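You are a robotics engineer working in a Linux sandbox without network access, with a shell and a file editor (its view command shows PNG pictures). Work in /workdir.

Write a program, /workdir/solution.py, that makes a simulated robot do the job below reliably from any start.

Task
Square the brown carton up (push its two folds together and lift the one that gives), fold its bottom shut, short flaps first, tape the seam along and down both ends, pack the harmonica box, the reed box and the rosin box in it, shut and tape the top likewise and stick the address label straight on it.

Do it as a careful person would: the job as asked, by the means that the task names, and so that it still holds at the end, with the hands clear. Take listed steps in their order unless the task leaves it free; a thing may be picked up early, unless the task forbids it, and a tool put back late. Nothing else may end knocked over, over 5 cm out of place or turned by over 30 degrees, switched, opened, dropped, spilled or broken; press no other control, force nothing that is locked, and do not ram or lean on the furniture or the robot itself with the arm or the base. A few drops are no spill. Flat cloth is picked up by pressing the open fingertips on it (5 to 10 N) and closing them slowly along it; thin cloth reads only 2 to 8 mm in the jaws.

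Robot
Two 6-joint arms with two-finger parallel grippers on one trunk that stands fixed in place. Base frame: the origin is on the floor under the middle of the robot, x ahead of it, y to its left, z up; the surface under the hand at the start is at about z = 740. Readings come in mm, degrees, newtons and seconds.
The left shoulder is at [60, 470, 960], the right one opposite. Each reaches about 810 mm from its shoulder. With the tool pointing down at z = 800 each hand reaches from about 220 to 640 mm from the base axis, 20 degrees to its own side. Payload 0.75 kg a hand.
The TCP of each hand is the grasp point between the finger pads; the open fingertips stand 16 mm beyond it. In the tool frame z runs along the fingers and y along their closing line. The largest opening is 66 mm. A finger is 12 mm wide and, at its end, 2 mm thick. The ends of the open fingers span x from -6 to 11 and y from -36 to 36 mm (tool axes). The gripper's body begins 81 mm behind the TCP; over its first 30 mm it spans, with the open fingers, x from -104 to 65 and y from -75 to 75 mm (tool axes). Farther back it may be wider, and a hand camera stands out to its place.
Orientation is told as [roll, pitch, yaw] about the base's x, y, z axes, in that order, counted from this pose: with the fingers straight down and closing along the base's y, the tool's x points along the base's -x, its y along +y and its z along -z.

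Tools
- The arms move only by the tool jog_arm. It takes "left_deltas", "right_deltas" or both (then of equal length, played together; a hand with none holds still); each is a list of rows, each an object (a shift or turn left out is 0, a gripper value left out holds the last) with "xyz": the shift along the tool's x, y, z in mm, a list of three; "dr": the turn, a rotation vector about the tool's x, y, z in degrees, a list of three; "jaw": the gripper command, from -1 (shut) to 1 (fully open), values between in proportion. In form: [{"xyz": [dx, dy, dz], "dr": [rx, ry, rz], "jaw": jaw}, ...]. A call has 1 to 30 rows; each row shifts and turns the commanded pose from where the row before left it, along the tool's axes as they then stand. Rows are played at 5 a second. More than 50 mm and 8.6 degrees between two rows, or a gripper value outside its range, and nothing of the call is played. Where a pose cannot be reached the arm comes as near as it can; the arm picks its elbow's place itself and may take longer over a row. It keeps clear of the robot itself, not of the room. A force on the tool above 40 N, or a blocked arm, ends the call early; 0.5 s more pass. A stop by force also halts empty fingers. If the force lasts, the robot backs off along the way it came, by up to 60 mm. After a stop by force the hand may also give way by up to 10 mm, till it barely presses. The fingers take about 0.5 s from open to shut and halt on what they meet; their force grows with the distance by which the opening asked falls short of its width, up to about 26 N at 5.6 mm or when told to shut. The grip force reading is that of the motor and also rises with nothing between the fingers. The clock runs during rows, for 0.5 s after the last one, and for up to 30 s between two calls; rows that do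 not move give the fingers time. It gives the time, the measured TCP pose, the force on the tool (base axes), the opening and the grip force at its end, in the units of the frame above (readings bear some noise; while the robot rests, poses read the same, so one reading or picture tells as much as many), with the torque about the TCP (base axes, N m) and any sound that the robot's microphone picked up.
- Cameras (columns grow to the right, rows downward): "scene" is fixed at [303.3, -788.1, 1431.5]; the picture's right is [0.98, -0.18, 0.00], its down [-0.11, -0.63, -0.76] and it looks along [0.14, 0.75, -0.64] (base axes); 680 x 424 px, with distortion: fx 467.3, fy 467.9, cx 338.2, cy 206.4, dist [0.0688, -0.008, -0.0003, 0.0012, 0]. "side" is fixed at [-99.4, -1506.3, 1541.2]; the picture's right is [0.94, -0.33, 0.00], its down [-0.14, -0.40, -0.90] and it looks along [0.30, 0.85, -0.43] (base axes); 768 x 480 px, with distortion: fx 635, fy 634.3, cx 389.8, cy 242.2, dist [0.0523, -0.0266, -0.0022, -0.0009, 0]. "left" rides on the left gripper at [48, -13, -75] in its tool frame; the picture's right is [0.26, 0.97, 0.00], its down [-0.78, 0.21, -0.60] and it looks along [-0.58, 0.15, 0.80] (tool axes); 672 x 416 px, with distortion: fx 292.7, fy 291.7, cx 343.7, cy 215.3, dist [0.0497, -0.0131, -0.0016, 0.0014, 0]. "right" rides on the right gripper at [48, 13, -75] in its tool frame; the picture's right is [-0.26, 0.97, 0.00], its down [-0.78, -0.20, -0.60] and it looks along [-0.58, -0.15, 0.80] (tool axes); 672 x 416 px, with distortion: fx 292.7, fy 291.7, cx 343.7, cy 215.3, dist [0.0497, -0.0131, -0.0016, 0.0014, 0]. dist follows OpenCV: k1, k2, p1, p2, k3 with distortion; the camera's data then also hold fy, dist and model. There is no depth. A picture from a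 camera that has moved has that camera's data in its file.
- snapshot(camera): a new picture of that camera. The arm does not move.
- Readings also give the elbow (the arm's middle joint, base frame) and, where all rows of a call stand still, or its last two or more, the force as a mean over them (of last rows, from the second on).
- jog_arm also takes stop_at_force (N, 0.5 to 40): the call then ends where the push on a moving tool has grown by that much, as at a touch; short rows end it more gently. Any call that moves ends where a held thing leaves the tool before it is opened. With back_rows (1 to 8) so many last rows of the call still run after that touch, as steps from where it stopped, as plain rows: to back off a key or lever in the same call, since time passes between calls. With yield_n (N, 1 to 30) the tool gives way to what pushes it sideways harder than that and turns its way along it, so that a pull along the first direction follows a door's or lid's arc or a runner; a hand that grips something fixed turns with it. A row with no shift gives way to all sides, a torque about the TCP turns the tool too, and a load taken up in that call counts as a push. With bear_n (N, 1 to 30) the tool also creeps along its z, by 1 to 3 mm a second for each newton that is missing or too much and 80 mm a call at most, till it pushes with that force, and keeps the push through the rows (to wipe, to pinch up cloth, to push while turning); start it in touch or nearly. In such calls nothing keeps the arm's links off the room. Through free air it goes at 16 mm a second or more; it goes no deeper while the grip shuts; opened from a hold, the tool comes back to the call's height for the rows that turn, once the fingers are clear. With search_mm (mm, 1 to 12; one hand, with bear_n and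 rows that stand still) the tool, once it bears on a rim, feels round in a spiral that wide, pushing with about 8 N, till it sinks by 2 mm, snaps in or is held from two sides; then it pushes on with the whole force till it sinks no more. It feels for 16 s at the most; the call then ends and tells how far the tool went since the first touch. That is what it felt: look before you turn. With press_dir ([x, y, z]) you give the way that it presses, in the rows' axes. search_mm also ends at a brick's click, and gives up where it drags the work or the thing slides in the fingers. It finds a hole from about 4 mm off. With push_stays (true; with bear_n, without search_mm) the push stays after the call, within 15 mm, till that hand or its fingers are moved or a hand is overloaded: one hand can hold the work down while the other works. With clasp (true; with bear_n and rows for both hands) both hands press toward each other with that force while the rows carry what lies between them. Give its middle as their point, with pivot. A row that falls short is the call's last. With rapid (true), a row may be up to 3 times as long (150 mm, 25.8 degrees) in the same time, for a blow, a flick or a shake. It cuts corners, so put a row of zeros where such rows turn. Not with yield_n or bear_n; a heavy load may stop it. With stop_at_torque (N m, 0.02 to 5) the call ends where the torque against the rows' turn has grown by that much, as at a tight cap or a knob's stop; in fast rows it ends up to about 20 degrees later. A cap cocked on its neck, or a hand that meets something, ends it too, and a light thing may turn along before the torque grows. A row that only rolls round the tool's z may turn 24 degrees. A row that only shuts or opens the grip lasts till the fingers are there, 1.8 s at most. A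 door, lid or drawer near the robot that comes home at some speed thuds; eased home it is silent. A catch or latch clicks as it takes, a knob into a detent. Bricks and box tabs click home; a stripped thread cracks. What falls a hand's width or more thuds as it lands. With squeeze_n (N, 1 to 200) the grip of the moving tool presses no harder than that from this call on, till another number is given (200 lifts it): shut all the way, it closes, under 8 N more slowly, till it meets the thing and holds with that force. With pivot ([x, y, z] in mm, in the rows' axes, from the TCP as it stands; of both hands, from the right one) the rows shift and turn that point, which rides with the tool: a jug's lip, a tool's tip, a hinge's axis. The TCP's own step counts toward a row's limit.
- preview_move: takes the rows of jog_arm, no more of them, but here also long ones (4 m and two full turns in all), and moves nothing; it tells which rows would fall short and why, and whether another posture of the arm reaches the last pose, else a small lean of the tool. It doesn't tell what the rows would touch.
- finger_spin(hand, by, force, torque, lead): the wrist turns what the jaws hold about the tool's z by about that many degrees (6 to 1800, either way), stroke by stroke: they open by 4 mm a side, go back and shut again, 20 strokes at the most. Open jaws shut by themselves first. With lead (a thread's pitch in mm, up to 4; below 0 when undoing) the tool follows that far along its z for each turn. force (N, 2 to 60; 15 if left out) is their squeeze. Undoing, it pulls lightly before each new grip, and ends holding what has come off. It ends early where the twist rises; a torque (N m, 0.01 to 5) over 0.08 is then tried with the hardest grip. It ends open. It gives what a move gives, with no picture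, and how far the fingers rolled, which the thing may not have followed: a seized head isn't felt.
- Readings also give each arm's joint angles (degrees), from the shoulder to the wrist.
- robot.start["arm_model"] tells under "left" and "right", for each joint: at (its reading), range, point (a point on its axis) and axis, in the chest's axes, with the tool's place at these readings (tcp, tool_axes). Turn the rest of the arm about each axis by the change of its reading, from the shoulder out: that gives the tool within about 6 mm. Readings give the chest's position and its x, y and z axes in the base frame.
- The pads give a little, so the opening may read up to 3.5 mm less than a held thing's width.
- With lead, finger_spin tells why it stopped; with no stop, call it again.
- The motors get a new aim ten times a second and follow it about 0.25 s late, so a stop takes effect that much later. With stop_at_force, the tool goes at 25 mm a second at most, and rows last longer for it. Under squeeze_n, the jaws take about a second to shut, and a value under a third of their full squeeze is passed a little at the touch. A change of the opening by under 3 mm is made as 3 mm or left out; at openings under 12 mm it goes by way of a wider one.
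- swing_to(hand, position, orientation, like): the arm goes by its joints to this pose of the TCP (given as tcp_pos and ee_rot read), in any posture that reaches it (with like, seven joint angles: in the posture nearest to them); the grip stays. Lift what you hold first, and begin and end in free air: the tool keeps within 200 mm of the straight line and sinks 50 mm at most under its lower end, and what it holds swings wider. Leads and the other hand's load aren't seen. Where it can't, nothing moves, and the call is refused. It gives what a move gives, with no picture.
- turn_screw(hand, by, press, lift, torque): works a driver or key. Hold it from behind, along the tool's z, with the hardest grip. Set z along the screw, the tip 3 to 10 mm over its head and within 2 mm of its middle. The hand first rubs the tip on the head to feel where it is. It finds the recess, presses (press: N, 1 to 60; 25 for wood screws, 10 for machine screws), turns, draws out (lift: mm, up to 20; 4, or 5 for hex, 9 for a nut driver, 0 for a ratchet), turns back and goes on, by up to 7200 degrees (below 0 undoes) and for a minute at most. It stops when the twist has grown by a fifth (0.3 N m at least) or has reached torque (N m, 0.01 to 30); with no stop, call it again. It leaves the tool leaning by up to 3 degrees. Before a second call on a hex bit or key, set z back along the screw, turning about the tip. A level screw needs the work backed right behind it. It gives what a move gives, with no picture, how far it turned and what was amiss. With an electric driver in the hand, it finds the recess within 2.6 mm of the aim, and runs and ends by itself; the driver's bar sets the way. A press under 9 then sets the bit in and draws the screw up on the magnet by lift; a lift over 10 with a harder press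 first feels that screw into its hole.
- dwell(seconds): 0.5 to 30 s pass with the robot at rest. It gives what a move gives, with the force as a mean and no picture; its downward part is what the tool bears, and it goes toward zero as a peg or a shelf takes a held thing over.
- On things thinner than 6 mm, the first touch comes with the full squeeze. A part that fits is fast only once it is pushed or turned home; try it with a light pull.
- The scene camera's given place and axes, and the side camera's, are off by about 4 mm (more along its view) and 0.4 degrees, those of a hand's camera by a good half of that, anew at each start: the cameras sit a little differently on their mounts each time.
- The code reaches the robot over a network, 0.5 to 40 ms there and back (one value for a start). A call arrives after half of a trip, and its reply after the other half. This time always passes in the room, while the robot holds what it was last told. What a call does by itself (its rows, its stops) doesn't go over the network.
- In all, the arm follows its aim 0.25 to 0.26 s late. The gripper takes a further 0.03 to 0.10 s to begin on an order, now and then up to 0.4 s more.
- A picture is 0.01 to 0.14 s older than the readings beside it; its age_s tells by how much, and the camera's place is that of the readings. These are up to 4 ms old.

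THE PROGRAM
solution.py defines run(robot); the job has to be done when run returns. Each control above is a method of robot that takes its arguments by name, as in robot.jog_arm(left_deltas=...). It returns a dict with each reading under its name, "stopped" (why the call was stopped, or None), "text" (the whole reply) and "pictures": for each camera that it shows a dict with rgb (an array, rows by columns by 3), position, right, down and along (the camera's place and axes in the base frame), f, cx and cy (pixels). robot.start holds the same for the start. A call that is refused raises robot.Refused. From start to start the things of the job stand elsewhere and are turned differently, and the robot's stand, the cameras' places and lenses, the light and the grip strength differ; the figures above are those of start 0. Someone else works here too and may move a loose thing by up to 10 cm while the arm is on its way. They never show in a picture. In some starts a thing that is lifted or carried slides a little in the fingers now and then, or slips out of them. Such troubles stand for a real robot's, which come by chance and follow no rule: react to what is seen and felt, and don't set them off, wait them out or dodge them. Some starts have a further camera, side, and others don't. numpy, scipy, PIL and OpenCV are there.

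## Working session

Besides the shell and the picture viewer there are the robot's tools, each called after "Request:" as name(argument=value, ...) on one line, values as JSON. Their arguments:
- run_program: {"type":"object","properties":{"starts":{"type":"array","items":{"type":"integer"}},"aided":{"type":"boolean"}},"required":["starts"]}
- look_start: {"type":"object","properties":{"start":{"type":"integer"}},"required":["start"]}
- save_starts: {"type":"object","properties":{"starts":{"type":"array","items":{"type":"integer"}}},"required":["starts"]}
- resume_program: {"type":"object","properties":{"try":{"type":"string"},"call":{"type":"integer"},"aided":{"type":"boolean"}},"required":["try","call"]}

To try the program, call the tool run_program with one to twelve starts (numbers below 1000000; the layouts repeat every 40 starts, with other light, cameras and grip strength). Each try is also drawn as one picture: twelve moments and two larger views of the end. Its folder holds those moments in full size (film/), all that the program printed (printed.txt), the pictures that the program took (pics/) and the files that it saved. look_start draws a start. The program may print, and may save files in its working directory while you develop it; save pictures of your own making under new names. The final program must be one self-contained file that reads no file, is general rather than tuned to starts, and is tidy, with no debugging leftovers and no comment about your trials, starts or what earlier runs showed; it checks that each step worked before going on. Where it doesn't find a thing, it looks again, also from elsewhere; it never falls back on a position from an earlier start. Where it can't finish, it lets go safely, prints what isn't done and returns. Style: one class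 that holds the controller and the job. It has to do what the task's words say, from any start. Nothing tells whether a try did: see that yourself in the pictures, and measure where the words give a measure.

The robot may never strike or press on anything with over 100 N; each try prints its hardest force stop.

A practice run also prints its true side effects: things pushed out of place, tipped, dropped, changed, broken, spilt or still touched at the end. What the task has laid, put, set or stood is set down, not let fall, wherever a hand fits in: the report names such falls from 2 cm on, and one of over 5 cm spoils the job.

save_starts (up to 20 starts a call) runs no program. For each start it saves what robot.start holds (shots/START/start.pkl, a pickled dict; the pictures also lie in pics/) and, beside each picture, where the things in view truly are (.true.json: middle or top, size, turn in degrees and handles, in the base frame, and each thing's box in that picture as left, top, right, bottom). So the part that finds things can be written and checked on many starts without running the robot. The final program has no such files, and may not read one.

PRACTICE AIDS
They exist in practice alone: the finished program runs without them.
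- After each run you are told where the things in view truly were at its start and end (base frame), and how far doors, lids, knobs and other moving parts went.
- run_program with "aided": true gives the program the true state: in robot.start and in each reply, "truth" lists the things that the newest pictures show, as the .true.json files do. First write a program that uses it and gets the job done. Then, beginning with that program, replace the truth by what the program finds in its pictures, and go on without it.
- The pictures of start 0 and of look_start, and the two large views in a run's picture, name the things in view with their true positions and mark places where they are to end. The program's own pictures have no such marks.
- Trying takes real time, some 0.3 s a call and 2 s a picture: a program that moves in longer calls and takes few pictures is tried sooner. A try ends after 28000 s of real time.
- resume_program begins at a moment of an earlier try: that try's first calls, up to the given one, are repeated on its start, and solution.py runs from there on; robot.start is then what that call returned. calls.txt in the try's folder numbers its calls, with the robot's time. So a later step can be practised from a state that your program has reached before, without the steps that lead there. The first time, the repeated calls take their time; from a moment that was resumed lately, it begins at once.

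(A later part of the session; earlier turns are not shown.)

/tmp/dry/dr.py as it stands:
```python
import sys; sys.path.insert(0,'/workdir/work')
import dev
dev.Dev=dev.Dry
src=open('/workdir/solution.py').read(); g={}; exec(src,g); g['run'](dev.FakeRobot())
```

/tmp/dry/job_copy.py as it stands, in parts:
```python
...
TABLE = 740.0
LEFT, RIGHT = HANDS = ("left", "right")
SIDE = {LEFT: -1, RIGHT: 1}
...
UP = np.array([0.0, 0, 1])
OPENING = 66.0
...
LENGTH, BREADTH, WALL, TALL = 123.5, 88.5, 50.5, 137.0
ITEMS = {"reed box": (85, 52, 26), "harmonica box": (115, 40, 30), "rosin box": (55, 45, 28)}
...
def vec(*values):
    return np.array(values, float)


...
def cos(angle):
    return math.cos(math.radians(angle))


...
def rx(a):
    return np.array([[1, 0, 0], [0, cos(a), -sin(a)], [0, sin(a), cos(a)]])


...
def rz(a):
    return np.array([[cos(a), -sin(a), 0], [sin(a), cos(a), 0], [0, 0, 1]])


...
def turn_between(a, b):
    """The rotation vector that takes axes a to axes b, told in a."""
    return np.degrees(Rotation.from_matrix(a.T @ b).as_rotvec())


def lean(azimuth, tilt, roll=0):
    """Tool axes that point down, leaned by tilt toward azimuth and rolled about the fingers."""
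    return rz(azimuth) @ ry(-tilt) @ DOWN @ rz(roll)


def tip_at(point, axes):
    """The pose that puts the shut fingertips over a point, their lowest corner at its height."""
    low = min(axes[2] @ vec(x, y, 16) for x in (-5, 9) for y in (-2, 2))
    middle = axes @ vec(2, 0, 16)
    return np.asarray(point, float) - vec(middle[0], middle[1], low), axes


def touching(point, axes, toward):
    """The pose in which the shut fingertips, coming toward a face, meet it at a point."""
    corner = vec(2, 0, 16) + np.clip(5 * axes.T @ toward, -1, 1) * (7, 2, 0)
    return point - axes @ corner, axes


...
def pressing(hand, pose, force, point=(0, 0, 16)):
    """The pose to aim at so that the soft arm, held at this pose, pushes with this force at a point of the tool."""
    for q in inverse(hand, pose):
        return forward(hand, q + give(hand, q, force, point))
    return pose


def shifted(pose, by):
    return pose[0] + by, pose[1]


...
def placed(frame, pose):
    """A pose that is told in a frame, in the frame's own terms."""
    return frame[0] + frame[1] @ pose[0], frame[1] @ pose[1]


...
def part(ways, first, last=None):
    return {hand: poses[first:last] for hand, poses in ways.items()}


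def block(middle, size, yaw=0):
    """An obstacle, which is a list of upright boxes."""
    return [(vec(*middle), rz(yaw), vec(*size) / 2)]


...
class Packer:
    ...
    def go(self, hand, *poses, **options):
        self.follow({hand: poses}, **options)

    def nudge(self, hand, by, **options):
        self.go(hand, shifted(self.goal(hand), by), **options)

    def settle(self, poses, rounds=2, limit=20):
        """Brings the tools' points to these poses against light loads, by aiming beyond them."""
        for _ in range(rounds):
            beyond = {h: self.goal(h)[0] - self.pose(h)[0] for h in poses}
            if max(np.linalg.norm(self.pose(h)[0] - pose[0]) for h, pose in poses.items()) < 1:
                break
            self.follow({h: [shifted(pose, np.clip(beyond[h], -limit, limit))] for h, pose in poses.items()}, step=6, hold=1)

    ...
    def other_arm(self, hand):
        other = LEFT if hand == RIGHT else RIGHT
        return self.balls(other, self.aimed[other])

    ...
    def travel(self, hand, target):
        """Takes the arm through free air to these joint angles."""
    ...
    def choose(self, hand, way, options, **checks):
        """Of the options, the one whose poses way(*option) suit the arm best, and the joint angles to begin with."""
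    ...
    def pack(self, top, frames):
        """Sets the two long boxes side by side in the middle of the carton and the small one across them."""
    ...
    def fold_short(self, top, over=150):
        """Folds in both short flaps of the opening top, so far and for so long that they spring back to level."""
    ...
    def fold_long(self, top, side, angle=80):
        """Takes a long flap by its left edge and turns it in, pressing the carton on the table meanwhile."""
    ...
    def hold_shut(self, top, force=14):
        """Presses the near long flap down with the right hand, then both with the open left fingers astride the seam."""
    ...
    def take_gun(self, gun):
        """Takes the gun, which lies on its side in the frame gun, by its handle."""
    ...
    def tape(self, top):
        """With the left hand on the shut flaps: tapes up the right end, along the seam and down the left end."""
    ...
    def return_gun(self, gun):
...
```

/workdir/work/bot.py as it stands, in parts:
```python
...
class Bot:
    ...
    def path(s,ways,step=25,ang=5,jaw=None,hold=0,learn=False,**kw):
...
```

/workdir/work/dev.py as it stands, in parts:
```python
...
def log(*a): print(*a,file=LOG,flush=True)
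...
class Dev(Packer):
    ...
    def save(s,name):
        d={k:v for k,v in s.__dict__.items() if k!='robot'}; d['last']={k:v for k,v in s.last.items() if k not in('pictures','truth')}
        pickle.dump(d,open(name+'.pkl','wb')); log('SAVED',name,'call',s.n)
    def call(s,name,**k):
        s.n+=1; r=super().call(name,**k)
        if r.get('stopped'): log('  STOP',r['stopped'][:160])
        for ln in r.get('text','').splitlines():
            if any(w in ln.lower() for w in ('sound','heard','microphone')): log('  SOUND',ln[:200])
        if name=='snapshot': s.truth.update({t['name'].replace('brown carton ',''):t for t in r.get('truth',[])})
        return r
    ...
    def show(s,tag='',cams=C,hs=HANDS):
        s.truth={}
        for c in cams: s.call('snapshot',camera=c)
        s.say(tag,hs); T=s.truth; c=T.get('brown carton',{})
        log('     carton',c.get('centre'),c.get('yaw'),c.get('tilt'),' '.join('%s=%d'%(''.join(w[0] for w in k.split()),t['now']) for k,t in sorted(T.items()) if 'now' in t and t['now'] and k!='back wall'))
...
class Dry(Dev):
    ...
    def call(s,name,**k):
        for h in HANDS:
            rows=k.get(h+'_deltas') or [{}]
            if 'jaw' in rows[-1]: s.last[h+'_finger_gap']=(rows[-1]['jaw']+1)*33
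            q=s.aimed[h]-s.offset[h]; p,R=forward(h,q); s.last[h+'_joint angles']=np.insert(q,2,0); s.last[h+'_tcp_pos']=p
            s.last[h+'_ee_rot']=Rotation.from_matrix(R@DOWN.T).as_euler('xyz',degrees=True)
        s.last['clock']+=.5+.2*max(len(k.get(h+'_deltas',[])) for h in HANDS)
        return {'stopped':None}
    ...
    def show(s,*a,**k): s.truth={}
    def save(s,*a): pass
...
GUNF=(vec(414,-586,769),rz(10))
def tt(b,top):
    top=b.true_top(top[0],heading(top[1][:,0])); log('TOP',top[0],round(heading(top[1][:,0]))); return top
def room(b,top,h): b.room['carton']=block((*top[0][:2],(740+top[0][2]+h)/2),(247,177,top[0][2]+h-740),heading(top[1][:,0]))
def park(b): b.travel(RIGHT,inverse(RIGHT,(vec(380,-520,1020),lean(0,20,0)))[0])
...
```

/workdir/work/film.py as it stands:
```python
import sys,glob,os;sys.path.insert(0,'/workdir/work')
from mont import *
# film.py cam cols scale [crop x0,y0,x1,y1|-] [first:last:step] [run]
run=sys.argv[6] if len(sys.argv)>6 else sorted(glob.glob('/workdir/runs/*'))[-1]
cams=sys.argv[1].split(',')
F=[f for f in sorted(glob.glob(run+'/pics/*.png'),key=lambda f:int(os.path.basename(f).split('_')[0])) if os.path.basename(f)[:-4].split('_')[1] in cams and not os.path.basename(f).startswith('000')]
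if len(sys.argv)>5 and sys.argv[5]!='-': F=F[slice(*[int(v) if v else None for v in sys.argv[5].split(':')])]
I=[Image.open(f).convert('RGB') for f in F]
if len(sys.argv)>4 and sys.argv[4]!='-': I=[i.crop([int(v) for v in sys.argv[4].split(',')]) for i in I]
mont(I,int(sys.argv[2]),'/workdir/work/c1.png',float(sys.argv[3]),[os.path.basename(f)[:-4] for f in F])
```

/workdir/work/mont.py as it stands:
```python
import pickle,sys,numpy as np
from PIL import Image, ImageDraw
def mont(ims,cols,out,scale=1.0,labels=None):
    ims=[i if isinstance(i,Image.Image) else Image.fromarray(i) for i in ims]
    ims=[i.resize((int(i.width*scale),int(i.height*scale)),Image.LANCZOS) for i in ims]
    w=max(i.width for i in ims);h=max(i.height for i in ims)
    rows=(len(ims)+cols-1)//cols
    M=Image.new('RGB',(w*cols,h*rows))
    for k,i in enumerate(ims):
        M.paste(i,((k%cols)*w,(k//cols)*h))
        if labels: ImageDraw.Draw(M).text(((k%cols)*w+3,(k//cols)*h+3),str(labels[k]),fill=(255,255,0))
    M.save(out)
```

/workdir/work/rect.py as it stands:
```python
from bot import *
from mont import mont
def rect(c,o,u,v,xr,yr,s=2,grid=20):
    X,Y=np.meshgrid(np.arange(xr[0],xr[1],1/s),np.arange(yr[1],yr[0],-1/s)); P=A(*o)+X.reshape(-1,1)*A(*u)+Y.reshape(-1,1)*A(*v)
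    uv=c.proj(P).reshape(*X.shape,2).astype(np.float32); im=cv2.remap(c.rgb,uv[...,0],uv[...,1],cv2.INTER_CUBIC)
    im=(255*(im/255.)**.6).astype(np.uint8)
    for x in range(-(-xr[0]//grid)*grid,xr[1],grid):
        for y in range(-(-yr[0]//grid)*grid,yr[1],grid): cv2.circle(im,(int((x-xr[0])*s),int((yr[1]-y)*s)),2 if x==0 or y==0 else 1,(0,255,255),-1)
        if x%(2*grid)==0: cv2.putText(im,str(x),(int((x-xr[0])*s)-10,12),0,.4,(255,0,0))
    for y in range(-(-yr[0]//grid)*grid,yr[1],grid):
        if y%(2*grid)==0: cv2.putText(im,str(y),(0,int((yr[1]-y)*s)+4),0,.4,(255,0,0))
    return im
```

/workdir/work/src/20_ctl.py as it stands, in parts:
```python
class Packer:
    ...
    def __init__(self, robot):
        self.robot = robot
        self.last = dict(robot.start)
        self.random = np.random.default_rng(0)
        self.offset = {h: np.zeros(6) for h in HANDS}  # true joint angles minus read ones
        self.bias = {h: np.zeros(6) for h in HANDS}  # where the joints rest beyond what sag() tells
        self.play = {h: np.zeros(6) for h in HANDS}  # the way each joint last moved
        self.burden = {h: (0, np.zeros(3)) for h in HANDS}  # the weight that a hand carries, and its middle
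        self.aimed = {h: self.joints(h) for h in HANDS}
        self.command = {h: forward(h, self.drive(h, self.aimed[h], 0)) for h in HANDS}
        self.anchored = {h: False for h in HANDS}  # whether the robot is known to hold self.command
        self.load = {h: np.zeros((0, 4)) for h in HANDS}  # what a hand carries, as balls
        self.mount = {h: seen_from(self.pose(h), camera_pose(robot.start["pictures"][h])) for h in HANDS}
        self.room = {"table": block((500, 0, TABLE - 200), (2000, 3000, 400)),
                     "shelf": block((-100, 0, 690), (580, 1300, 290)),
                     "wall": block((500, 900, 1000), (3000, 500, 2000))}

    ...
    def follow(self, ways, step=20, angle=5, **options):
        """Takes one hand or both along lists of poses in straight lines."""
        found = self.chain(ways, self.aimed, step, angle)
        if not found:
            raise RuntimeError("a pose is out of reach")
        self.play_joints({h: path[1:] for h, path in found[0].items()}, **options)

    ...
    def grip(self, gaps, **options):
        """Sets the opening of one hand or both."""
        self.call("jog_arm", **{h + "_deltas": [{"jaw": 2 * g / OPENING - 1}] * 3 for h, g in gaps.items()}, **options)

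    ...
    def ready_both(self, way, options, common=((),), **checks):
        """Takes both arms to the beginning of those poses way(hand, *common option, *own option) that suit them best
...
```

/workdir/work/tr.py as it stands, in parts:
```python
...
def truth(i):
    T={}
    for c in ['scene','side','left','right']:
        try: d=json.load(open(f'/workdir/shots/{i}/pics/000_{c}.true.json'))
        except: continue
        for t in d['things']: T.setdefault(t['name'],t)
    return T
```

View /workdir/work/c1.png

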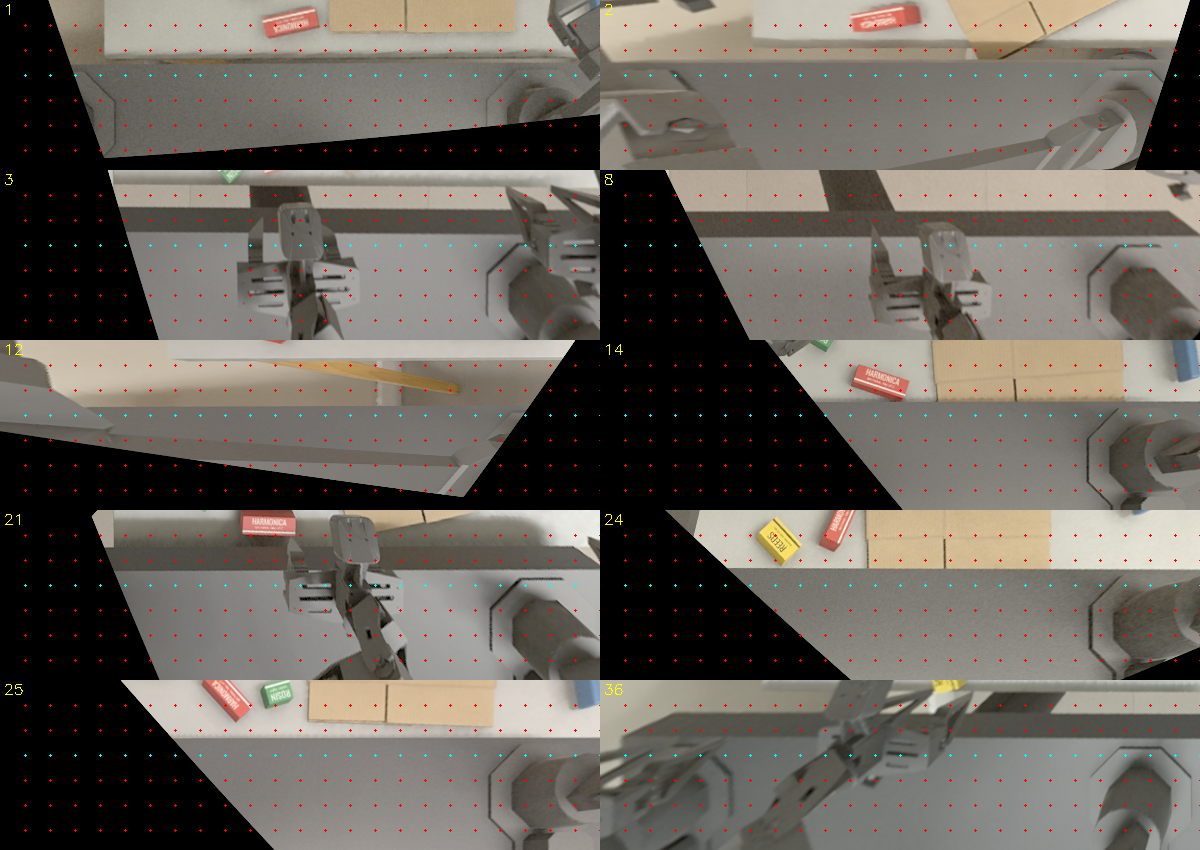

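```bash
cd /workdir; cat > work/src/55_clasp.py <<'E'

    # ---- Moving the whole carton

    @staticmethod
    def clasp(hand, tilt, roll, box, off=0, force=12):
        """A hand's pose with its open fingertips on the short wall of its side, level with the origin of box."""
        inward = vec(-SIDE[hand], 0, 0)
        pose = touching(-(LENGTH + off) * inward, lean(90 + 90 * SIDE[hand], tilt, roll), inward)
        return pressing(hand, placed(box, pose), (0 if off else force) * box[1] @ inward)

    def clasp_along(self, track, hold, options, common=((),)):
        """Takes the carton between the hands along track, its frames. hold(hand, frame, off, *option) is a hand's pose."""
        def way(hand, *option):
            steps = [(shifted(track[0], 15 * UP), 25), (track[0], 4), *[(box, 0) for box in track],
                     (track[-1], 6), (shifted(track[-1], 15 * UP), 25)]
            return [hold(hand, *step, *option) for step in steps]

        self.grip({h: OPENING for h in HANDS})
        ways = self.ready_both(way, {h: options for h in HANDS}, common, ignore=("carton",))
        self.follow(part(ways, 1, 3), step=6)
        self.show("clasp")
        self.follow(part(ways, 3, -3), step=9, angle=4)
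        self.show("carried")
        self.follow(part(ways, -3), step=6)
        self.show("free")

    def swivel(self, top, before, yaw, after):
        """Slides the carton along its seam, turns it on the spot to yaw, and slides it along its seam again."""
        spot = top[0] - 45 * UP + before * top[1][:, 0]
        swing = turn_between(top[1], rz(yaw))[2]
        track = [shifted(top, -45 * UP), *[(spot, top[1] @ rz(share * swing)) for share in (0, 0.5, 1)],
                 (spot + after * rz(yaw)[:, 0], rz(yaw))]
        self.clasp_along(track, lambda hand, box, off, tilt, roll: self.clasp(hand, tilt, roll, box, off, 9),
                         list(itertools.product((30, 42, 55), (0, 180))))

    def shove(self, top, place):
        """Slides the upright carton to place, held between the finger pads: first along its seam, then across."""
        first = vec(*top[0][:2], TABLE + 72)
        way = vec(*place, TABLE + 74) - first
        track = [(p, top[1]) for p in (first, first + top[1][:, 0] * (way @ top[1][:, 0]), first + way)]
        self.clasp_along(track, lambda hand, box, off: self.clasp(hand, 78, 0, box, off), [()])

    def turn_over(self, top, place):
        """Lifts the taped carton between the finger pads, rolls it over and sets it down at place."""
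        first, last = top[0] - 72 * UP, vec(*place, TABLE + 72)
        aloft = vec(*(first + last)[:2] / 2, TABLE + 225)
        steps = [(first, 0), (first + 90 * UP, 0), *[(aloft, over) for over in np.linspace(0, 180, 9)],
                 *[(last + up * UP, 180) for up in (100, 15, -2)]]

        def hold(hand, step, off, sense, skew):
            middle, over = step
            return self.clasp(hand, 90 - 12 * cos(over), 180, (middle, top[1] @ rx(sense * over + skew)), off)

        self.clasp_along(steps, hold, [(0,), (18,), (-18,)], [(1,), (-1,)])
E
sed -i 's/block((-100, 0, 690), (580, 1300, 290))/block((-100, 0, 690), (566, 1300, 288))/' work/src/20_ctl.py
cat > solution.py <<'E'
import sys; sys.path.insert(0,'/workdir/work')
from dev import *
def run(robot):
    b=Dev(robot,'049/s9'); b.room['shelf']=block((-100, 0, 690), (566, 1300, 288))
    top=(vec(380,-137,927),rz(-49)); b.room['leaflet']=block((820,-260,890),(240,440,300))
    b.swivel(top,0,-85,0)
    top=tt(b,(top[0],rz(-85))); room(b,top,3)
    new=(vec(335,-45,842.5),rz(-85))
    b.turn_over(top,new[0][:2])
    b.save('s11')
    top=tt(b,new); room(b,top,86); park(b)
    b.F['rosin box']=(vec(513,178,754),rz(156))
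    b.pack(top,b.F)
    b.show('packed',('scene','side','left')); log([(k,t['centre'],t['yaw'],t['tilt']) for k,t in b.truth.items() if k in ITEMS])
    top=tt(b,top); room(b,top,86)
    b.save('s12')
    b.fold_short(top); park(b)
    for side in (1,-1):
        top=tt(b,top); b.fold_long(top,side)
    b.save('s13')
    top=tt(b,top); room(b,top,70)
    b.shove(top,(400,-145))
    top=tt(b,(vec(400,-145,842.5),top[1])); room(b,top,70)
    b.swivel(top,0,-50,0)
    top=tt(b,(top[0],rz(-50))); room(b,top,70)
    b.save('s14')
    b.hold_shut(top)
    top=tt(b,top); room(b,top,3)
    b.take_gun(GUNF)
    b.save('s15')
    b.tape(top)
    b.return_gun(GUNF); log(b.truth.get('blue tape gun'))
    b.save('s16')
E
cd /tmp/dry; python3 dr.py
```

```text
   both choose (30, 0) (42, 180) score 29
   both choose (1, -18) (1, -18) score 15
   reed box [-0.2  0.  -1. ] score 8
   harmonica box [-0.2  0.  -1. ] score 12
   rosin box [-0.2  0.  -1. ] score 17
   both choose (180,) (180,) score 20
   left chooses (85, 180) score 25
   left chooses (75, 0) score 25
   both choose () () score 8
   both choose (30, 0) (30, 0) score 18
   both choose (35, 0) (25, 0) score 20
   right chooses () score 13
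   right chooses () score 13
   left chooses (-45, 60, 0) score 17
   right chooses () score 17
```

Request:
resume_program(try="049_start1", call=271, aided=true)

```text
start 1: the program ran to its end; ended at 998 s after 272 calls; force stops 1, the hardest at 40 N; side effects: none; picture: runs/053_start1/film.png
truly, at the start (base frame, mm): brown carton middle [390.0, -165.0, 742.0], turned -90.0 degrees; harmonica box middle [274.0, 33.0, 755.0], turned 102.0 degrees; brown carton inside top [345.0, -165.0, 828.0], turned -90.0 degrees; reed box middle [369.0, 109.0, 753.0], turned -75.0 degrees; rosin box middle [513.0, 178.0, 754.0], turned 156.0 degrees; address label middle [520.0, 70.0, 815.0], turned -90.0 degrees; brown carton back wall middle [390.0, -335.0, 752.0], turned to 178.0 degrees (shut 90.0, open 0.0); brown carton back top flap middle [484.0, -335.0, 752.0], turned to 0.0 degrees (shut 90.0, open 0.0); brown carton front top flap middle [484.0, -165.0, 742.0], turned to 0.0 degrees (shut 90.0, open 0.0); brown carton left wall middle [390.0, -130.0, 749.0], turned to 2.0 degrees (shut 90.0, open 0.0); brown carton left top flap middle [480.0, -130.0, 749.0], turned to 0.0 degrees (shut 90.0, open 0.0); brown carton back bottom flap middle [296.0, -335.0, 752.0], turned to 0.0 degrees (shut 90.0, open 0.0); brown carton front bottom flap middle [296.0, -165.0, 742.0], turned to 0.0 degrees (shut 90.0, open 0.0); brown carton left bottom flap middle [300.0, -130.0, 749.0], turned to 0.0 degrees (shut 90.0, open 0.0); label feeder middle [546.0, 70.0, 777.0], turned -90.0 degrees; blue tape gun middle [414.0, -586.0, 769.0], turned 10.0 degrees
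truly, at the end (base frame, mm): brown carton middle [489.0, -55.0, 792.0], turned -46.0 degrees; harmonica box middle [402.0, -137.0, 762.0], turned 132.0 degrees; brown carton inside top [426.0, -114.0, 748.0], turned -46.0 degrees; reed box middle [449.0, -93.0, 760.0], turned 134.0 degrees; rosin box middle [513.0, 180.0, 754.0], turned 156.0 degrees; address label middle [520.0, 70.0, 815.0], turned -90.0 degrees; brown carton front top flap middle [458.0, -84.0, 843.0], turned to 90.3 degrees (shut 90.0, open 0.0); blue tape gun middle [421.0, -587.0, 769.0], turned 10.0 degrees; brown carton left top flap middle [373.0, -58.0, 839.0], turned to 90.0 degrees (shut 90.0, open 0.0); brown carton right top flap middle [481.0, -172.0, 839.0], turned to 90.1 degrees (shut 90.0, open 0.0); brown carton back top flap middle [396.0, -146.0, 843.0], turned to 90.2 degrees (shut 90.0, open 0.0); brown carton front bottom flap middle [458.0, -84.0, 742.0], turned to 90.0 degrees (shut 90.0, open 0.0); label feeder middle [546.0, 70.0, 777.0], turned -90.0 degrees; brown carton left wall middle [343.0, -27.0, 792.0], turned to 89.4 degrees (shut 90.0, open 0.0); brown carton left bottom flap middle [373.0, -58.0, 745.0], turned to 89.7 degrees (shut 90.0, open 0.0); brown carton right wall middle [511.0, -203.0, 792.0], turned to 89.4 degrees (shut 90.0, open 0.0)
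truly, parts that move: brown carton back wall turns from 90 (shut) to 0 (open) degrees: 178 at the start, 90.6 to 178 on the way, 90.6 at the end; brown carton back top flap turns from 90 (shut) to 0 (open) degrees: 0 at the start, -0.3 to 90.3 on the way, 90.2 at the end; brown carton front top flap turns from 90 (shut) to 0 (open) degrees: 0 at the start, 0 to 90.3 on the way, 90.3 at the end; brown carton left wall turns from 90 (shut) to 0 (open) degrees: 2 at the start, 2 to 89.4 on the way, 89.4 at the end; brown carton left top flap turns from 90 (shut) to 0 (open) degrees: 0 at the start, 0 to 148.4 on the way, 90 at the end; brown carton back bottom flap turns from 90 (shut) to 0 (open) degrees: 0 at the start, 0 to 90.3 on the way, 90 at the end; brown carton front bottom flap turns from 90 (shut) to 0 (open) degrees: 0 at the start, 0 to 90.2 on the way, 90 at the end; brown carton left bottom flap turns from 90 (shut) to 0 (open) degrees: 0 at the start, 0 to 90 on the way, 89.7 at the end
```

```bash
cd /workdir; work/lg | grep -vE "^[0-9]+ #|^pinched|^at " | awk '/^     carton/{if(p)print; p=0; next}{p=1; print}' | cut -c1-150 | sed 's/ bbf=90//; s/ fbf=90//; s/ lbf=90//; s/ rbf=90//'
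```

```text
   both choose (30, 0) (42, 180) score 29
clasp #278 t=511 L p[291 -34 894] e[-12.9   1.5  -8.1] F[-10  15   2] g65.5 R p[ 471 -242  883] e[ 15.4 -23.5  -4.6] F[15 -6 -2] g65.7
     carton [314.0, -190.0, 876.0] -48.0 90 btf=0 ftf=1 lw=89 rw=89
carried #281 t=514 L p[366  -3 896] e[11.  13.2 -4.4] F[-8 16  0] g65.5 R p[ 393 -277  886] e[  8.7 -15.4  -3.6] F[ 7 -7 -2] g65.7
     carton [304.0, -143.0, 876.0] -84.0 90 btf=0 ftf=1 lw=89 rw=89
free #284 t=517 L p[365  23 904] e[-1.3 -0.6 -4.2] F[ 4 -8 -2] g65.5 R p[ 396 -300  902] e[ 1.4  2.  -1.3] F[-1  2 -4] g65.7
     carton [304.0, -141.0, 876.0] -84.0 90 btf=0 ftf=1 lw=89 rw=89
TOP [ 391. -133.  927.] -84
   both choose (1, -18) (1, -18) score 15
clasp #291 t=534 L p[371   5 851] e[13.2 15.  -6.9] F[-8 23  4] g65.7 R p[ 404 -274  848] e[ 13.1 -21.3  -1.8] F[  2 -16   3] g65.9
     carton [305.0, -142.0, 876.0] -84.0 90 btf=0 ftf=0 lw=89 rw=89
carried #296 t=553 L p[321  97 825] e[10.5 14.9 -6.7] F[-5 18  5] g65.7 R p[ 348 -181  827] e[ 12.5 -12.3  -0.7] F[ -3 -15   6] g65.9
     carton [413.0, -33.0, 793.0] -84.0 90 ftf=0 lbf=89 lw=89 rbf=89 rw=89
free #299 t=557 L p[315 119 821] e[-2.3  0.  -2.6] F[ 1 -3 -6] g65.5 R p[ 352 -208  821] e[ 0.4  1.  -2.3] F[ 4  2 -5] g65.7
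     carton [414.0, -35.0, 792.0] -84.0 90 ftf=0 lbf=89 lw=89 rbf=89 rw=89
SAVED s11 call 299
TOP [328.  -44.  842.5] -84
   reed box [-0.2  0.  -1. ] score 8
gripped #309 t=579 L p[370 270 766] e[-2.5 -0.7  0.2] F[ 1 -1  3] g51.0 R p[ 383 -521 1026] e[ 3.3 -1.   6.2] F[ 1  0 -2] g65.7
     carton [414.0, -35.0, 792.0] -84.0 90 btf=0 ftf=0 lbf=89 lw=89
down #317 t=597 L p[353 -41 777] e[2.5 0.6 2.2] F[-2  4  3] g50.8 R p[ 383 -522 1028] e[ 3.5 -1.9  7.6] F[ 2 -1 -1] g65.7
     carton [414.0, -35.0, 792.0] -84.0 90 btf=0 ftf=0 lbf=89 lw=89 rbf=89 rw=89
out #320 t=604 L p[329 -41 987] e[3.3 3.5 1.6] F[-2  4 -2] g59.8 R p[ 383 -522 1028] e[ 3.5 -2.   7.9] F[ 0  0 -1] g65.7
     carton [414.0, -35.0, 792.0] -84.0 90 btf=0 ftf=0 lbf=89 lw=89 rw=89
   harmonica box [-0.2  0.  -1. ] score 12
gripped #328 t=618 L p[369 368 766] e[-0.6  0.5 -2.9] F[1 1 4] g39.3 R p[ 383 -522 1028] e[ 3.5 -2.2  8.3] F[0 0 0] g65.7
     carton [414.0, -35.0, 792.0] -84.0 90 ftf=0 lbf=89 lw=89 rw=89
down #335 t=635 L p[304 -47 780] e[ 1.5 -0.6  4.7] F[-5  6  4] g39.3 R p[ 383 -522 1029] e[ 3.4 -2.3  8.6] F[ 1  0 -1] g65.7
     carton [414.0, -35.0, 792.0] -84.0 90 btf=0 ftf=0 lbf=89 lw=89 rbf=89 rw=89
out #338 t=642 L p[326 -42 986] e[-1.2  1.6 -0.4] F[-5  7 -3] g48.3 R p[ 383 -522 1029] e[ 3.4 -2.4  8.7] F[0 0 0] g65.7
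     carton [414.0, -35.0, 792.0] -84.0 90 btf=0 ftf=0 lbf=89 lw=89 rw=89
   rosin box [-0.2  0.  -1. ] score 17
  STOP stopped in row 1 (left hand): the force on the tool passed its limit at 40 N (the readings are from after the stop); the commanded pose is now 
gripped #346 t=653 L p[517 185 771] e[6.  8.7 3.8] F[-2  1 -2] g58.0 R p[ 383 -523 1029] e[ 3.5 -2.6  8.8] F[0 1 0] g65.7
     carton [414.0, -35.0, 792.0] -84.0 90 ftf=0 lbf=89 lw=89
down #353 t=667 L p[330 -45 802] e[6.2 0.5 5.9] F[1 0 2] g58.0 R p[ 383 -523 1029] e[ 3.5 -2.6  8.9] F[0 0 0] g65.7
     carton [414.0, -35.0, 792.0] -84.0 90 btf=0 ftf=0 lbf=89 lw=89 rbf=89 rw=89
out #356 t=673 L p[328 -42 984] e[4.2 3.1 0.3] F[-4  8 -4] g52.9 R p[ 383 -523 1029] e[ 3.4 -2.6  9. ] F[1 0 0] g65.7
     carton [414.0, -35.0, 792.0] -84.0 90 btf=0 ftf=0 lbf=89 lw=89 rw=89
packed #359 t=673 L p[328 -42 984] e[4.2 3.1 0.3] F[-4  8 -4] g52.9 R p[ 383 -523 1029] e[ 3.4 -2.6  9. ] F[1 0 0] g65.7
     carton [414.0, -35.0, 792.0] -84.0 90 btf=0 ftf=0 lbf=89 lw=89 rbf=89 rw=89
[('harmonica box', [296.0, -47.0, 762.0], 95.0, 0), ('reed box', [360.0, -41.0, 760.0], 97.0, 0), ('rosin box', [513.0, 180.0, 754.0], 156.0, 0)]
TOP [328.  -44.  842.5] -84
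SAVED s12 call 359
   both choose (180,) (180,) score 18
dwelt #375 t=733 L p[319  38 803] e[ 0.6 -4.   4.2] F[ 1 -2  1] g0.0 R p[ 333 -128  799] e[-6.5 -0.5 -2.4] F[1 2 2] g0.0
     carton [414.0, -35.0, 792.0] -84.0 90 btf=0 lbf=89 ltf=144 lw=89 rbf=89 rtf=146 rw=89
free #378 t=737 L p[319  65 939] e[ 2.1 -0.4 -0.5] F[ 5 -5 -2] g0.0 R p[ 334 -155  935] e[-5.4 -1.7 -5.1] F[ 0  1 -4] g0.0
     carton [414.0, -35.0, 792.0] -84.0 90 btf=0 ftf=0 lbf=89 ltf=87 lw=89 rbf=89 rtf=89 rw=89
TOP [328.  -44.  842.5] -84
   left chooses (85, 180) score 25
     carton [414.0, -35.0, 792.0] -84.0 90 btf=0 ftf=0 lbf=89 ltf=87 lw=89 rtf=89
free #411 t=772 L p[355 125 889] e[-1.1  0.3 -2.3] F[ 4 -3 -6] g36.3 R p[ 376 -521 1018] e[-3.9 -1.3 -2.3] F[1 0 0] g0.0
     carton [415.0, -34.0, 792.0] -84.0 90 btf=0 ftf=38 lbf=89 ltf=87 lw=89 rtf=89
TOP [329.  -43.  842.5] -84
   left chooses (75, 0) score 26
     carton [415.0, -34.0, 792.0] -84.0 90 btf=0 ftf=38 lbf=89 ltf=87 lw=89 rbf=89 rtf=89
free #445 t=806 L p[262 116 889] e[-4.9 -0.1 -2.8] F[ 3 -4 -5] g36.3 R p[ 376 -521 1018] e[-4.1 -1.3 -1.7] F[1 1 0] g0.0
     carton [412.0, -36.0, 792.0] -84.0 90 btf=38 ftf=38 lbf=89 ltf=87 lw=89 rbf=89 rtf=89
SAVED s13 call 445
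TOP [329.  -43.  842.5] -84
   both choose () () score 12
clasp #453 t=823 L p[313  95 811] e[ 7.2 11.7 -6. ] F[-6 18  1] g65.9 R p[ 345 -182  811] e[ 15.2 -14.8  -1.7] F[ -2 -17   1] g65.9
     carton [413.0, -34.0, 792.0] -84.0 90 btf=38 ftf=38 lbf=89 ltf=87 lw=89 rbf=89 rtf=89 rw=89
carried #456 t=826 L p[325 -12 810] e[ 12.6  14.4 -10.4] F[-6 19  5] g65.9 R p[ 357 -289  811] e[ 12.9 -13.7   0. ] F[ -2 -11   3] g65.9
     carton [425.0, -142.0, 792.0] -85.0 90 btf=38 ftf=38 ltf=87 lw=89 rbf=89 rtf=89 rw=89
free #459 t=831 L p[380  20 822] e[-2.5  0.6 -5. ] F[ 4 -4 -5] g65.9 R p[ 420 -308  825] e[ 2.3  0.9 -2.4] F[ 3  0 -6] g65.9
     carton [481.0, -135.0, 792.0] -84.0 90 btf=38 ftf=38 ltf=87 lw=89 rbf=89 rtf=89 rw=89
TOP [ 395.  -144.   842.5] -84
   both choose (30, 0) (30, 0) score 18
clasp #470 t=862 L p[380 -12 812] e[11.  13.  -6.7] F[-7 16  2] g65.9 R p[ 410 -278  808] e[  9.  -16.8  -2.7] F[ -4 -12   0] g65.9
     carton [482.0, -136.0, 792.0] -85.0 90 btf=38 ftf=38 lbf=89 ltf=87 lw=89 rbf=89 rtf=89 rw=89
carried #473 t=865 L p[309 -42 813] e[-10.5   1.6  -6.8] F[-7 14  2] g65.9 R p[ 483 -247  810] e[ 18.1 -25.    2.1] F[ -1 -10   2] g65.9
     carton [488.0, -67.0, 792.0] -51.0 90 btf=38 lbf=89 ltf=87 lw=89 rbf=89 rtf=89 rw=89
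free #476 t=869 L p[292 -21 820] e[ 0.   0.  -4.3] F[ 4 -8 -4] g65.9 R p[ 499 -268  824] e[ 0.8 -0.4 -0.3] F[-4 -1  1] g65.9
     carton [486.0, -65.0, 792.0] -50.0 90 btf=38 ftf=38 lbf=89 ltf=87 lw=89 rbf=89 rtf=89 rw=89
TOP [ 419.  -120.   842.5] -50
SAVED s14 call 476
   both choose (35, 0) (25, 0) score 23
near #485 t=888 L p[378 -50 959] e[ 1.8 -1.2  1.5] F[-2  2  0] g65.9 R p[ 444 -191  865] e[ 8.9  1.9 11.9] F[7 0 8] g0.0
     carton [490.0, -54.0, 792.0] -46.0 90 btf=86 ftf=38 ltf=89 lw=89 rbf=89 rtf=89 rw=89
both #489 t=894 L p[368 -58 862] e[  9.9 -15.8  39.7] F[ 4 -5 20] g65.7 R p[ 441 -192  862] e[6.  1.  9.3] F[5 2 6] g0.0
     carton [489.0, -55.0, 792.0] -46.0 90 btf=90 ftf=90 lbf=89 ltf=90 lw=89 rbf=89 rtf=90 rw=89
held #492 t=895 L p[368 -58 861] e[  9.9 -15.8  39.6] F[ 3 -4 21] g65.7 R p[ 436 -194  913] e[ 0.5 -0.3  0.3] F[ 1 -1 -4] g0.0
     carton [489.0, -55.0, 792.0] -46.0 90 btf=90 ftf=90 lbf=89 ltf=90 lw=89 rbf=89 rtf=90 rw=89
TOP [ 426.  -114.   842.5] -46
   right chooses () score 13
     carton [489.0, -55.0, 792.0] -46.0 90 btf=90 ftf=90 ltf=90 lw=89 rbf=89 rtf=90
lifted #505 t=916 L p[368 -57 862] e[  9.8 -15.6  39.7] F[ 2 -3 21] g65.7 R p[ 380 -610  918] e[ 0.6 -1.4  1.9] F[  1   1 -10] g21.8
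     carton [489.0, -55.0, 792.0] -46.0 90 btf=90 ftf=90 ltf=90 lw=89 rbf=89 rtf=90
SAVED s15 call 505
   right chooses () score 13
  SOUND heard: rip
on #512 t=930 L p[368 -57 862] e[  9.7 -15.6  39.7] F[ 0  0 20] g65.9 R p[ 540 -226  964] e[ 11.1 -16.2  -0.8] F[12 -1 -5] g21.8
     carton [489.0, -55.0, 792.0] -46.0 90 btf=90 ftf=90 ltf=90 lw=89 rtf=90 rw=89
     roller [130.9  -0.2 -58.6] []
  SOUND heard: rip, snap, rip, rip, rip
  SOUND heard: rip, rip
half #516 t=940 L p[368 -57 862] e[  9.8 -15.6  39.7] F[ 1 -1 19] g65.9 R p[ 435 -119 1043] e[ 4.2 -1.  19.6] F[ 1 -1  4] g23.1
     carton [489.0, -55.0, 792.0] -46.0 90 btf=90 ftf=90 ltf=90 lw=89 rbf=89 rtf=90
     roller [10.8  1.2 18.1] []
   left chooses (-45, 50, 0) score 20
  SOUND heard: rip
SAVED t1 call 521
  SOUND heard: rip, rip, rip, rip
  SOUND heard: rip
  SOUND heard: rip, snap, rip
second #525 t=970 L p[462 -56 861] e[  8.  -10.9  38.6] F[-2  3 18] g0.0 R p[247  80 911] e[-14.3   7.9   4.2] F[-4  5 -1] g22.1
     carton [489.0, -55.0, 792.0] -46.0 90 btf=90 ftf=90 ltf=90 lw=89 rbf=89 rtf=90
     roller [-130.9    1.2  -55.7] []
     roller [-137.2    0.6  -61.1] []
     roller [-152.6    2.3  -55.9] []
     roller [-195.4    1.3  -36.7] []
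  SOUND heard: snap
     roller [-194.7   -0.6   46.9] []
free #532 t=979 L p[481 -36 904] e[ 0.3  1.1 -7.6] F[ 0  0 -4] g0.0 R p[ 272   51 1070] e[-0.2  0.7 -2.4] F[ 0  2 -8] g22.1
     carton [489.0, -55.0, 792.0] -46.0 90 btf=90 ftf=90 lbf=89 ltf=90 lw=89 rbf=89 rtf=90 rw=89
   right chooses () score 17
down #539 t=994 L p[482 -36 910] e[ 2.1  0.9 -1.4] F[ 2  0 -2] g0.0 R p[ 381 -610  766] e[ 1.6 -1.6 -0.1] F[-2  3  4] g21.8
     carton [489.0, -55.0, 792.0] -46.0 90 btf=90 ftf=90 lbf=89 ltf=90 lw=89 rtf=90 rw=89
back #543 t=998 L p[483 -36 911] e[ 2.4  1.  -0.3] F[ 2 -2 -2] g0.0 R p[ 377 -608  832] e[-2.4  1.1 -3.6] F[ 1  0 -5] g49.8
     carton [489.0, -55.0, 792.0] -46.0 90 btf=90 ftf=90 lbf=89 ltf=90 lw=89 rtf=90 rw=89
{'name': 'blue tape gun', 'centre': [421.0, -587.0, 769.0], 'size': [307.0, 125.0, 58.0], 'yaw': 10.0, 'tilt': 0, 'foot_top_z': [740.0, 798.0], 'handl
SAVED s16 call 543
```

```bash
cd /workdir; python3 work/film.py scene,side 4 0.9 150,90,560,400 -13:
```

```text
(no output)
```

View /workdir/work/c1.png

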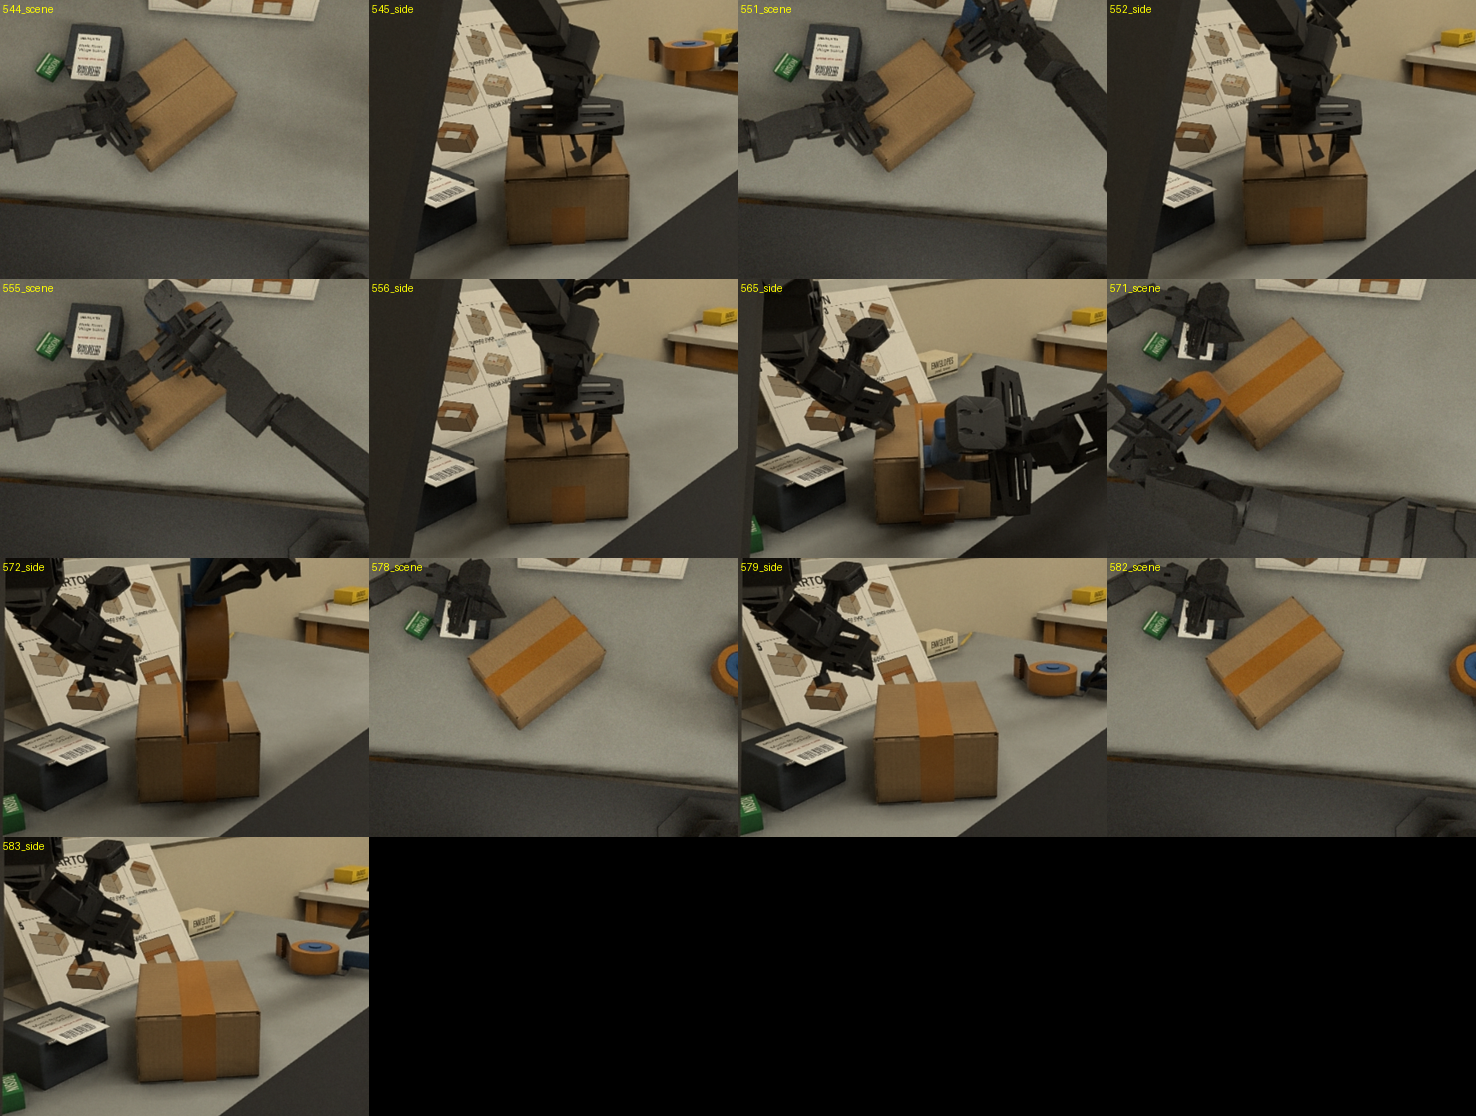

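```bash
cd /workdir; cat > /tmp/dry/z.py <<'E'
import sys; sys.path.insert(0,'/workdir/work')
from rect import *
import json
from PIL import Image
ims=[]
for n in ('545_side','583_side'):
    d=json.load(open(f'/workdir/runs/053_start1/pics/{n}.json')) if __import__('os').path.exists(f'/workdir/runs/053_start1/pics/{n}.json') else dict(pickle.load(open('/workdir/shots/1/start.pkl','rb'))['pictures']['side'])
    d['rgb']=np.array(Image.open(f'/workdir/runs/053_start1/pics/{n}.png').convert('RGB')); c=Cam(d)
    R=rz(-46); ims.append(rect(c,A(426,-114,842.5)-123.5*R[:,0],-R[:,1],(0,0,1),(-100,100),(-110,20),4,10))
cv2.imwrite('/workdir/work/c1.png',np.hstack(ims)[:,:,::-1])
E
python3 /tmp/dry/z.py
```

```text
(no output)
```

View /workdir/work/c1.png

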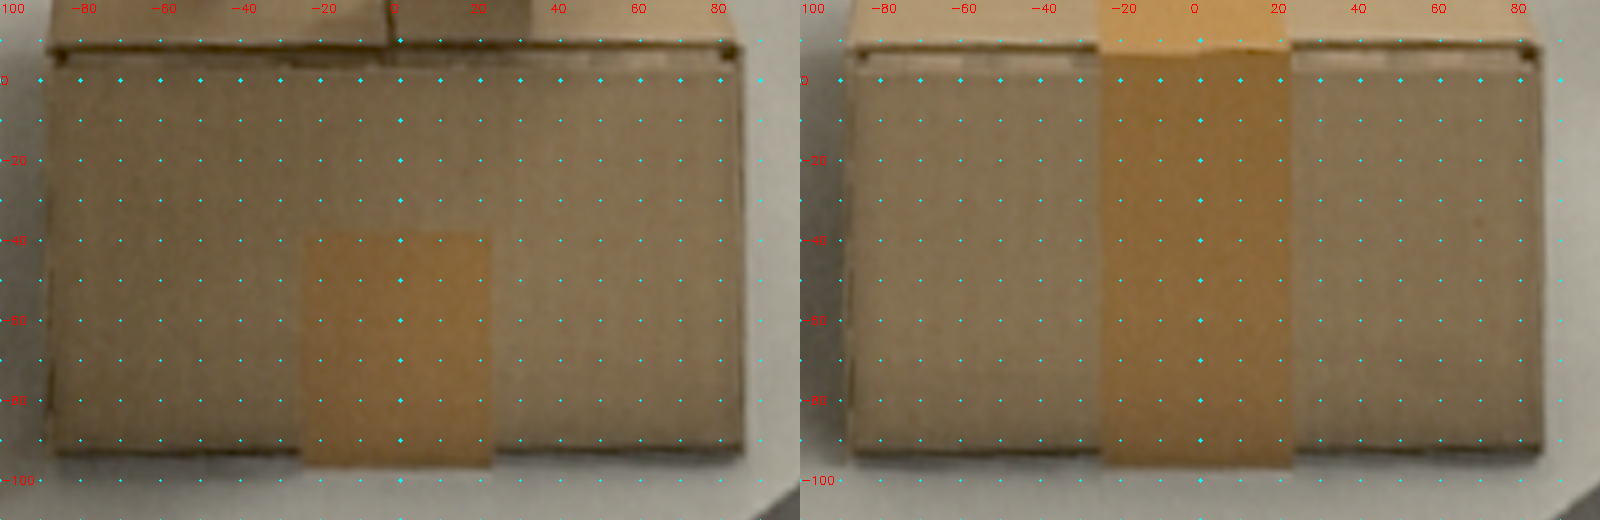

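```bash
cd /workdir; sed -i 's/-55, 88/-47, 88/g; s/-56, 32/-48, 32/; s/-56, 48/-48, 48/; s/-56, 66/-48, 66/' work/src/70_tape.py
cat > work/src/80_label.py <<'E'

    # ---- The label

    def take_label(self, label):
        """Pinches the label's free end, whose middle is the origin of label, and peels it off the feeder."""
        def pinch(tilt, roll, back=0, up=0):
            tool = lean(0, tilt, roll)
            return placed(label, (vec(15 - back, 0, up) - tool @ vec(2, 0, 16), tool))

        def way(*option):
            return [pinch(*option, 35, 25), pinch(*option, 25), pinch(*option), pinch(*option, 0, 30), pinch(*option, 25, 100)]

        self.grip({LEFT: 22})
        option, q = self.choose(LEFT, way, itertools.product((65, 55, 45), (90, -90)), ignore=("feeder",))
        self.travel(LEFT, q)
        poses = way(*option)
        self.go(LEFT, poses[1], step=8)
        self.settle({LEFT: poses[1]})
        self.nudge(LEFT, poses[2][0] - poses[1][0], step=6)
        self.show("at label")
        self.grip({LEFT: 0})
        self.show("pinched")
        self.go(LEFT, *poses[3:], step=6)
        self.show("peeled")
E
cat > solution.py <<'E'
import sys; sys.path.insert(0,'/workdir/work')
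from dev import *
def run(robot):
    b=Dev(robot,'053/s16')
    top=(vec(426,-114,842.5),rz(-46))
    def sh(tag,cams=('scene','side')):
        b.show(tag,cams); t=b.truth.get('address label')
        if t: log('    label',(vec(*t['centre'])-top[0])@top[1],t['yaw'],t['tilt'],t['foot_top_z'])
    b.take_label((vec(463,70,815),rz(0))); sh('held')
    def lay(side,tilt,roll,h,back=0):
        tool=lean(0,tilt,roll)
        return placed(top,(vec(-42-back,42*side,4+h)-tool@vec(2,0,16),tool))
    def press(az,tilt,roll,x,y,h=0,f=0):
        return pressing(RIGHT,placed(top,tip_at((x,y,2+h),lean(az,tilt,roll))),-f*UP)
    o,q=b.choose(LEFT,lambda *o:[lay(*o,95),lay(*o,0),lay(*o,4,40)],itertools.product((1,-1),(60,55),(90,-90)),ignore=('carton',))
    b.travel(LEFT,q); y=42*o[0]
    sh('over'); b.save('s1')
    for h in (70,55,40,25,10,0):
        b.go(LEFT,lay(*o,h),step=5); sh('h%d'%h)
    b.grip({RIGHT:0})
    r,q=b.choose(RIGHT,lambda *r:[press(*r,30,y,50),press(*r,30,y)],itertools.product((90,135,180),(20,35),(0,90,-90,180)),ignore=('carton',),other=b.other_arm(LEFT))
    b.travel(RIGHT,q); b.go(RIGHT,press(*r,30,y),press(*r,30,y,0,6),step=6); sh('pressed',('scene','side','left'))
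    b.call('jog_arm',left_deltas=[{'jaw':-0.7}]); b.go(LEFT,lay(*o,4),hold=2); sh('open',('scene','side','left'))
    for back in (10,20,40):
        b.go(LEFT,lay(*o,4,back),step=4); sh('back',('scene','side','left'))
    b.go(LEFT,lay(*o,80,90)); b.go(RIGHT,press(*r,30,y,60)); sh('free',('scene','side','left'))
    b.save('s2')
E
cd /tmp/dry; python3 dr.py
```

```text
   left chooses (45, -90) score 11
   left chooses (-1, 60, -90) score 17
   right chooses (90, 35, 90) score -0
(90, 35, 90)
[ 411. -173.  909.] 364 [(array([ 39.,   8., 117.,   9.,  19.,  78.]), 81), (array([  39.,    8.,  117., -171.,  -19., -102.]), 81)]
[ 411. -173.  859.] 352 [(array([ 39.,  15., 120.,  16.,  10.,  70.]), 81), (array([  39.,   15.,  120., -164.,  -10., -110.]), 81)]Traceback (most recent call last):
  File "/tmp/dry/dr.py", line 4, in <module>
    src=open('/workdir/solution.py').read(); g={}; exec(src,g); g['run'](dev.FakeRobot())
                                                                ~~~~~~~~^^^^^^^^^^^^^^^^^
  File "<string>", line 21, in run
  File "/workdir/work/dev.py", line 68, in _choose
    try: return Packer.choose(s,hand,way,options,**k)
                ~~~~~~~~~~~~~^^^^^^^^^^^^^^^^^^^^^^^^
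  File "/tmp/dry/job_copy.py", line 500, in choose
    raise RuntimeError(f"the {hand} hand has no room or reach for the next move")
RuntimeError: the right hand has no room or reach for the next move
```

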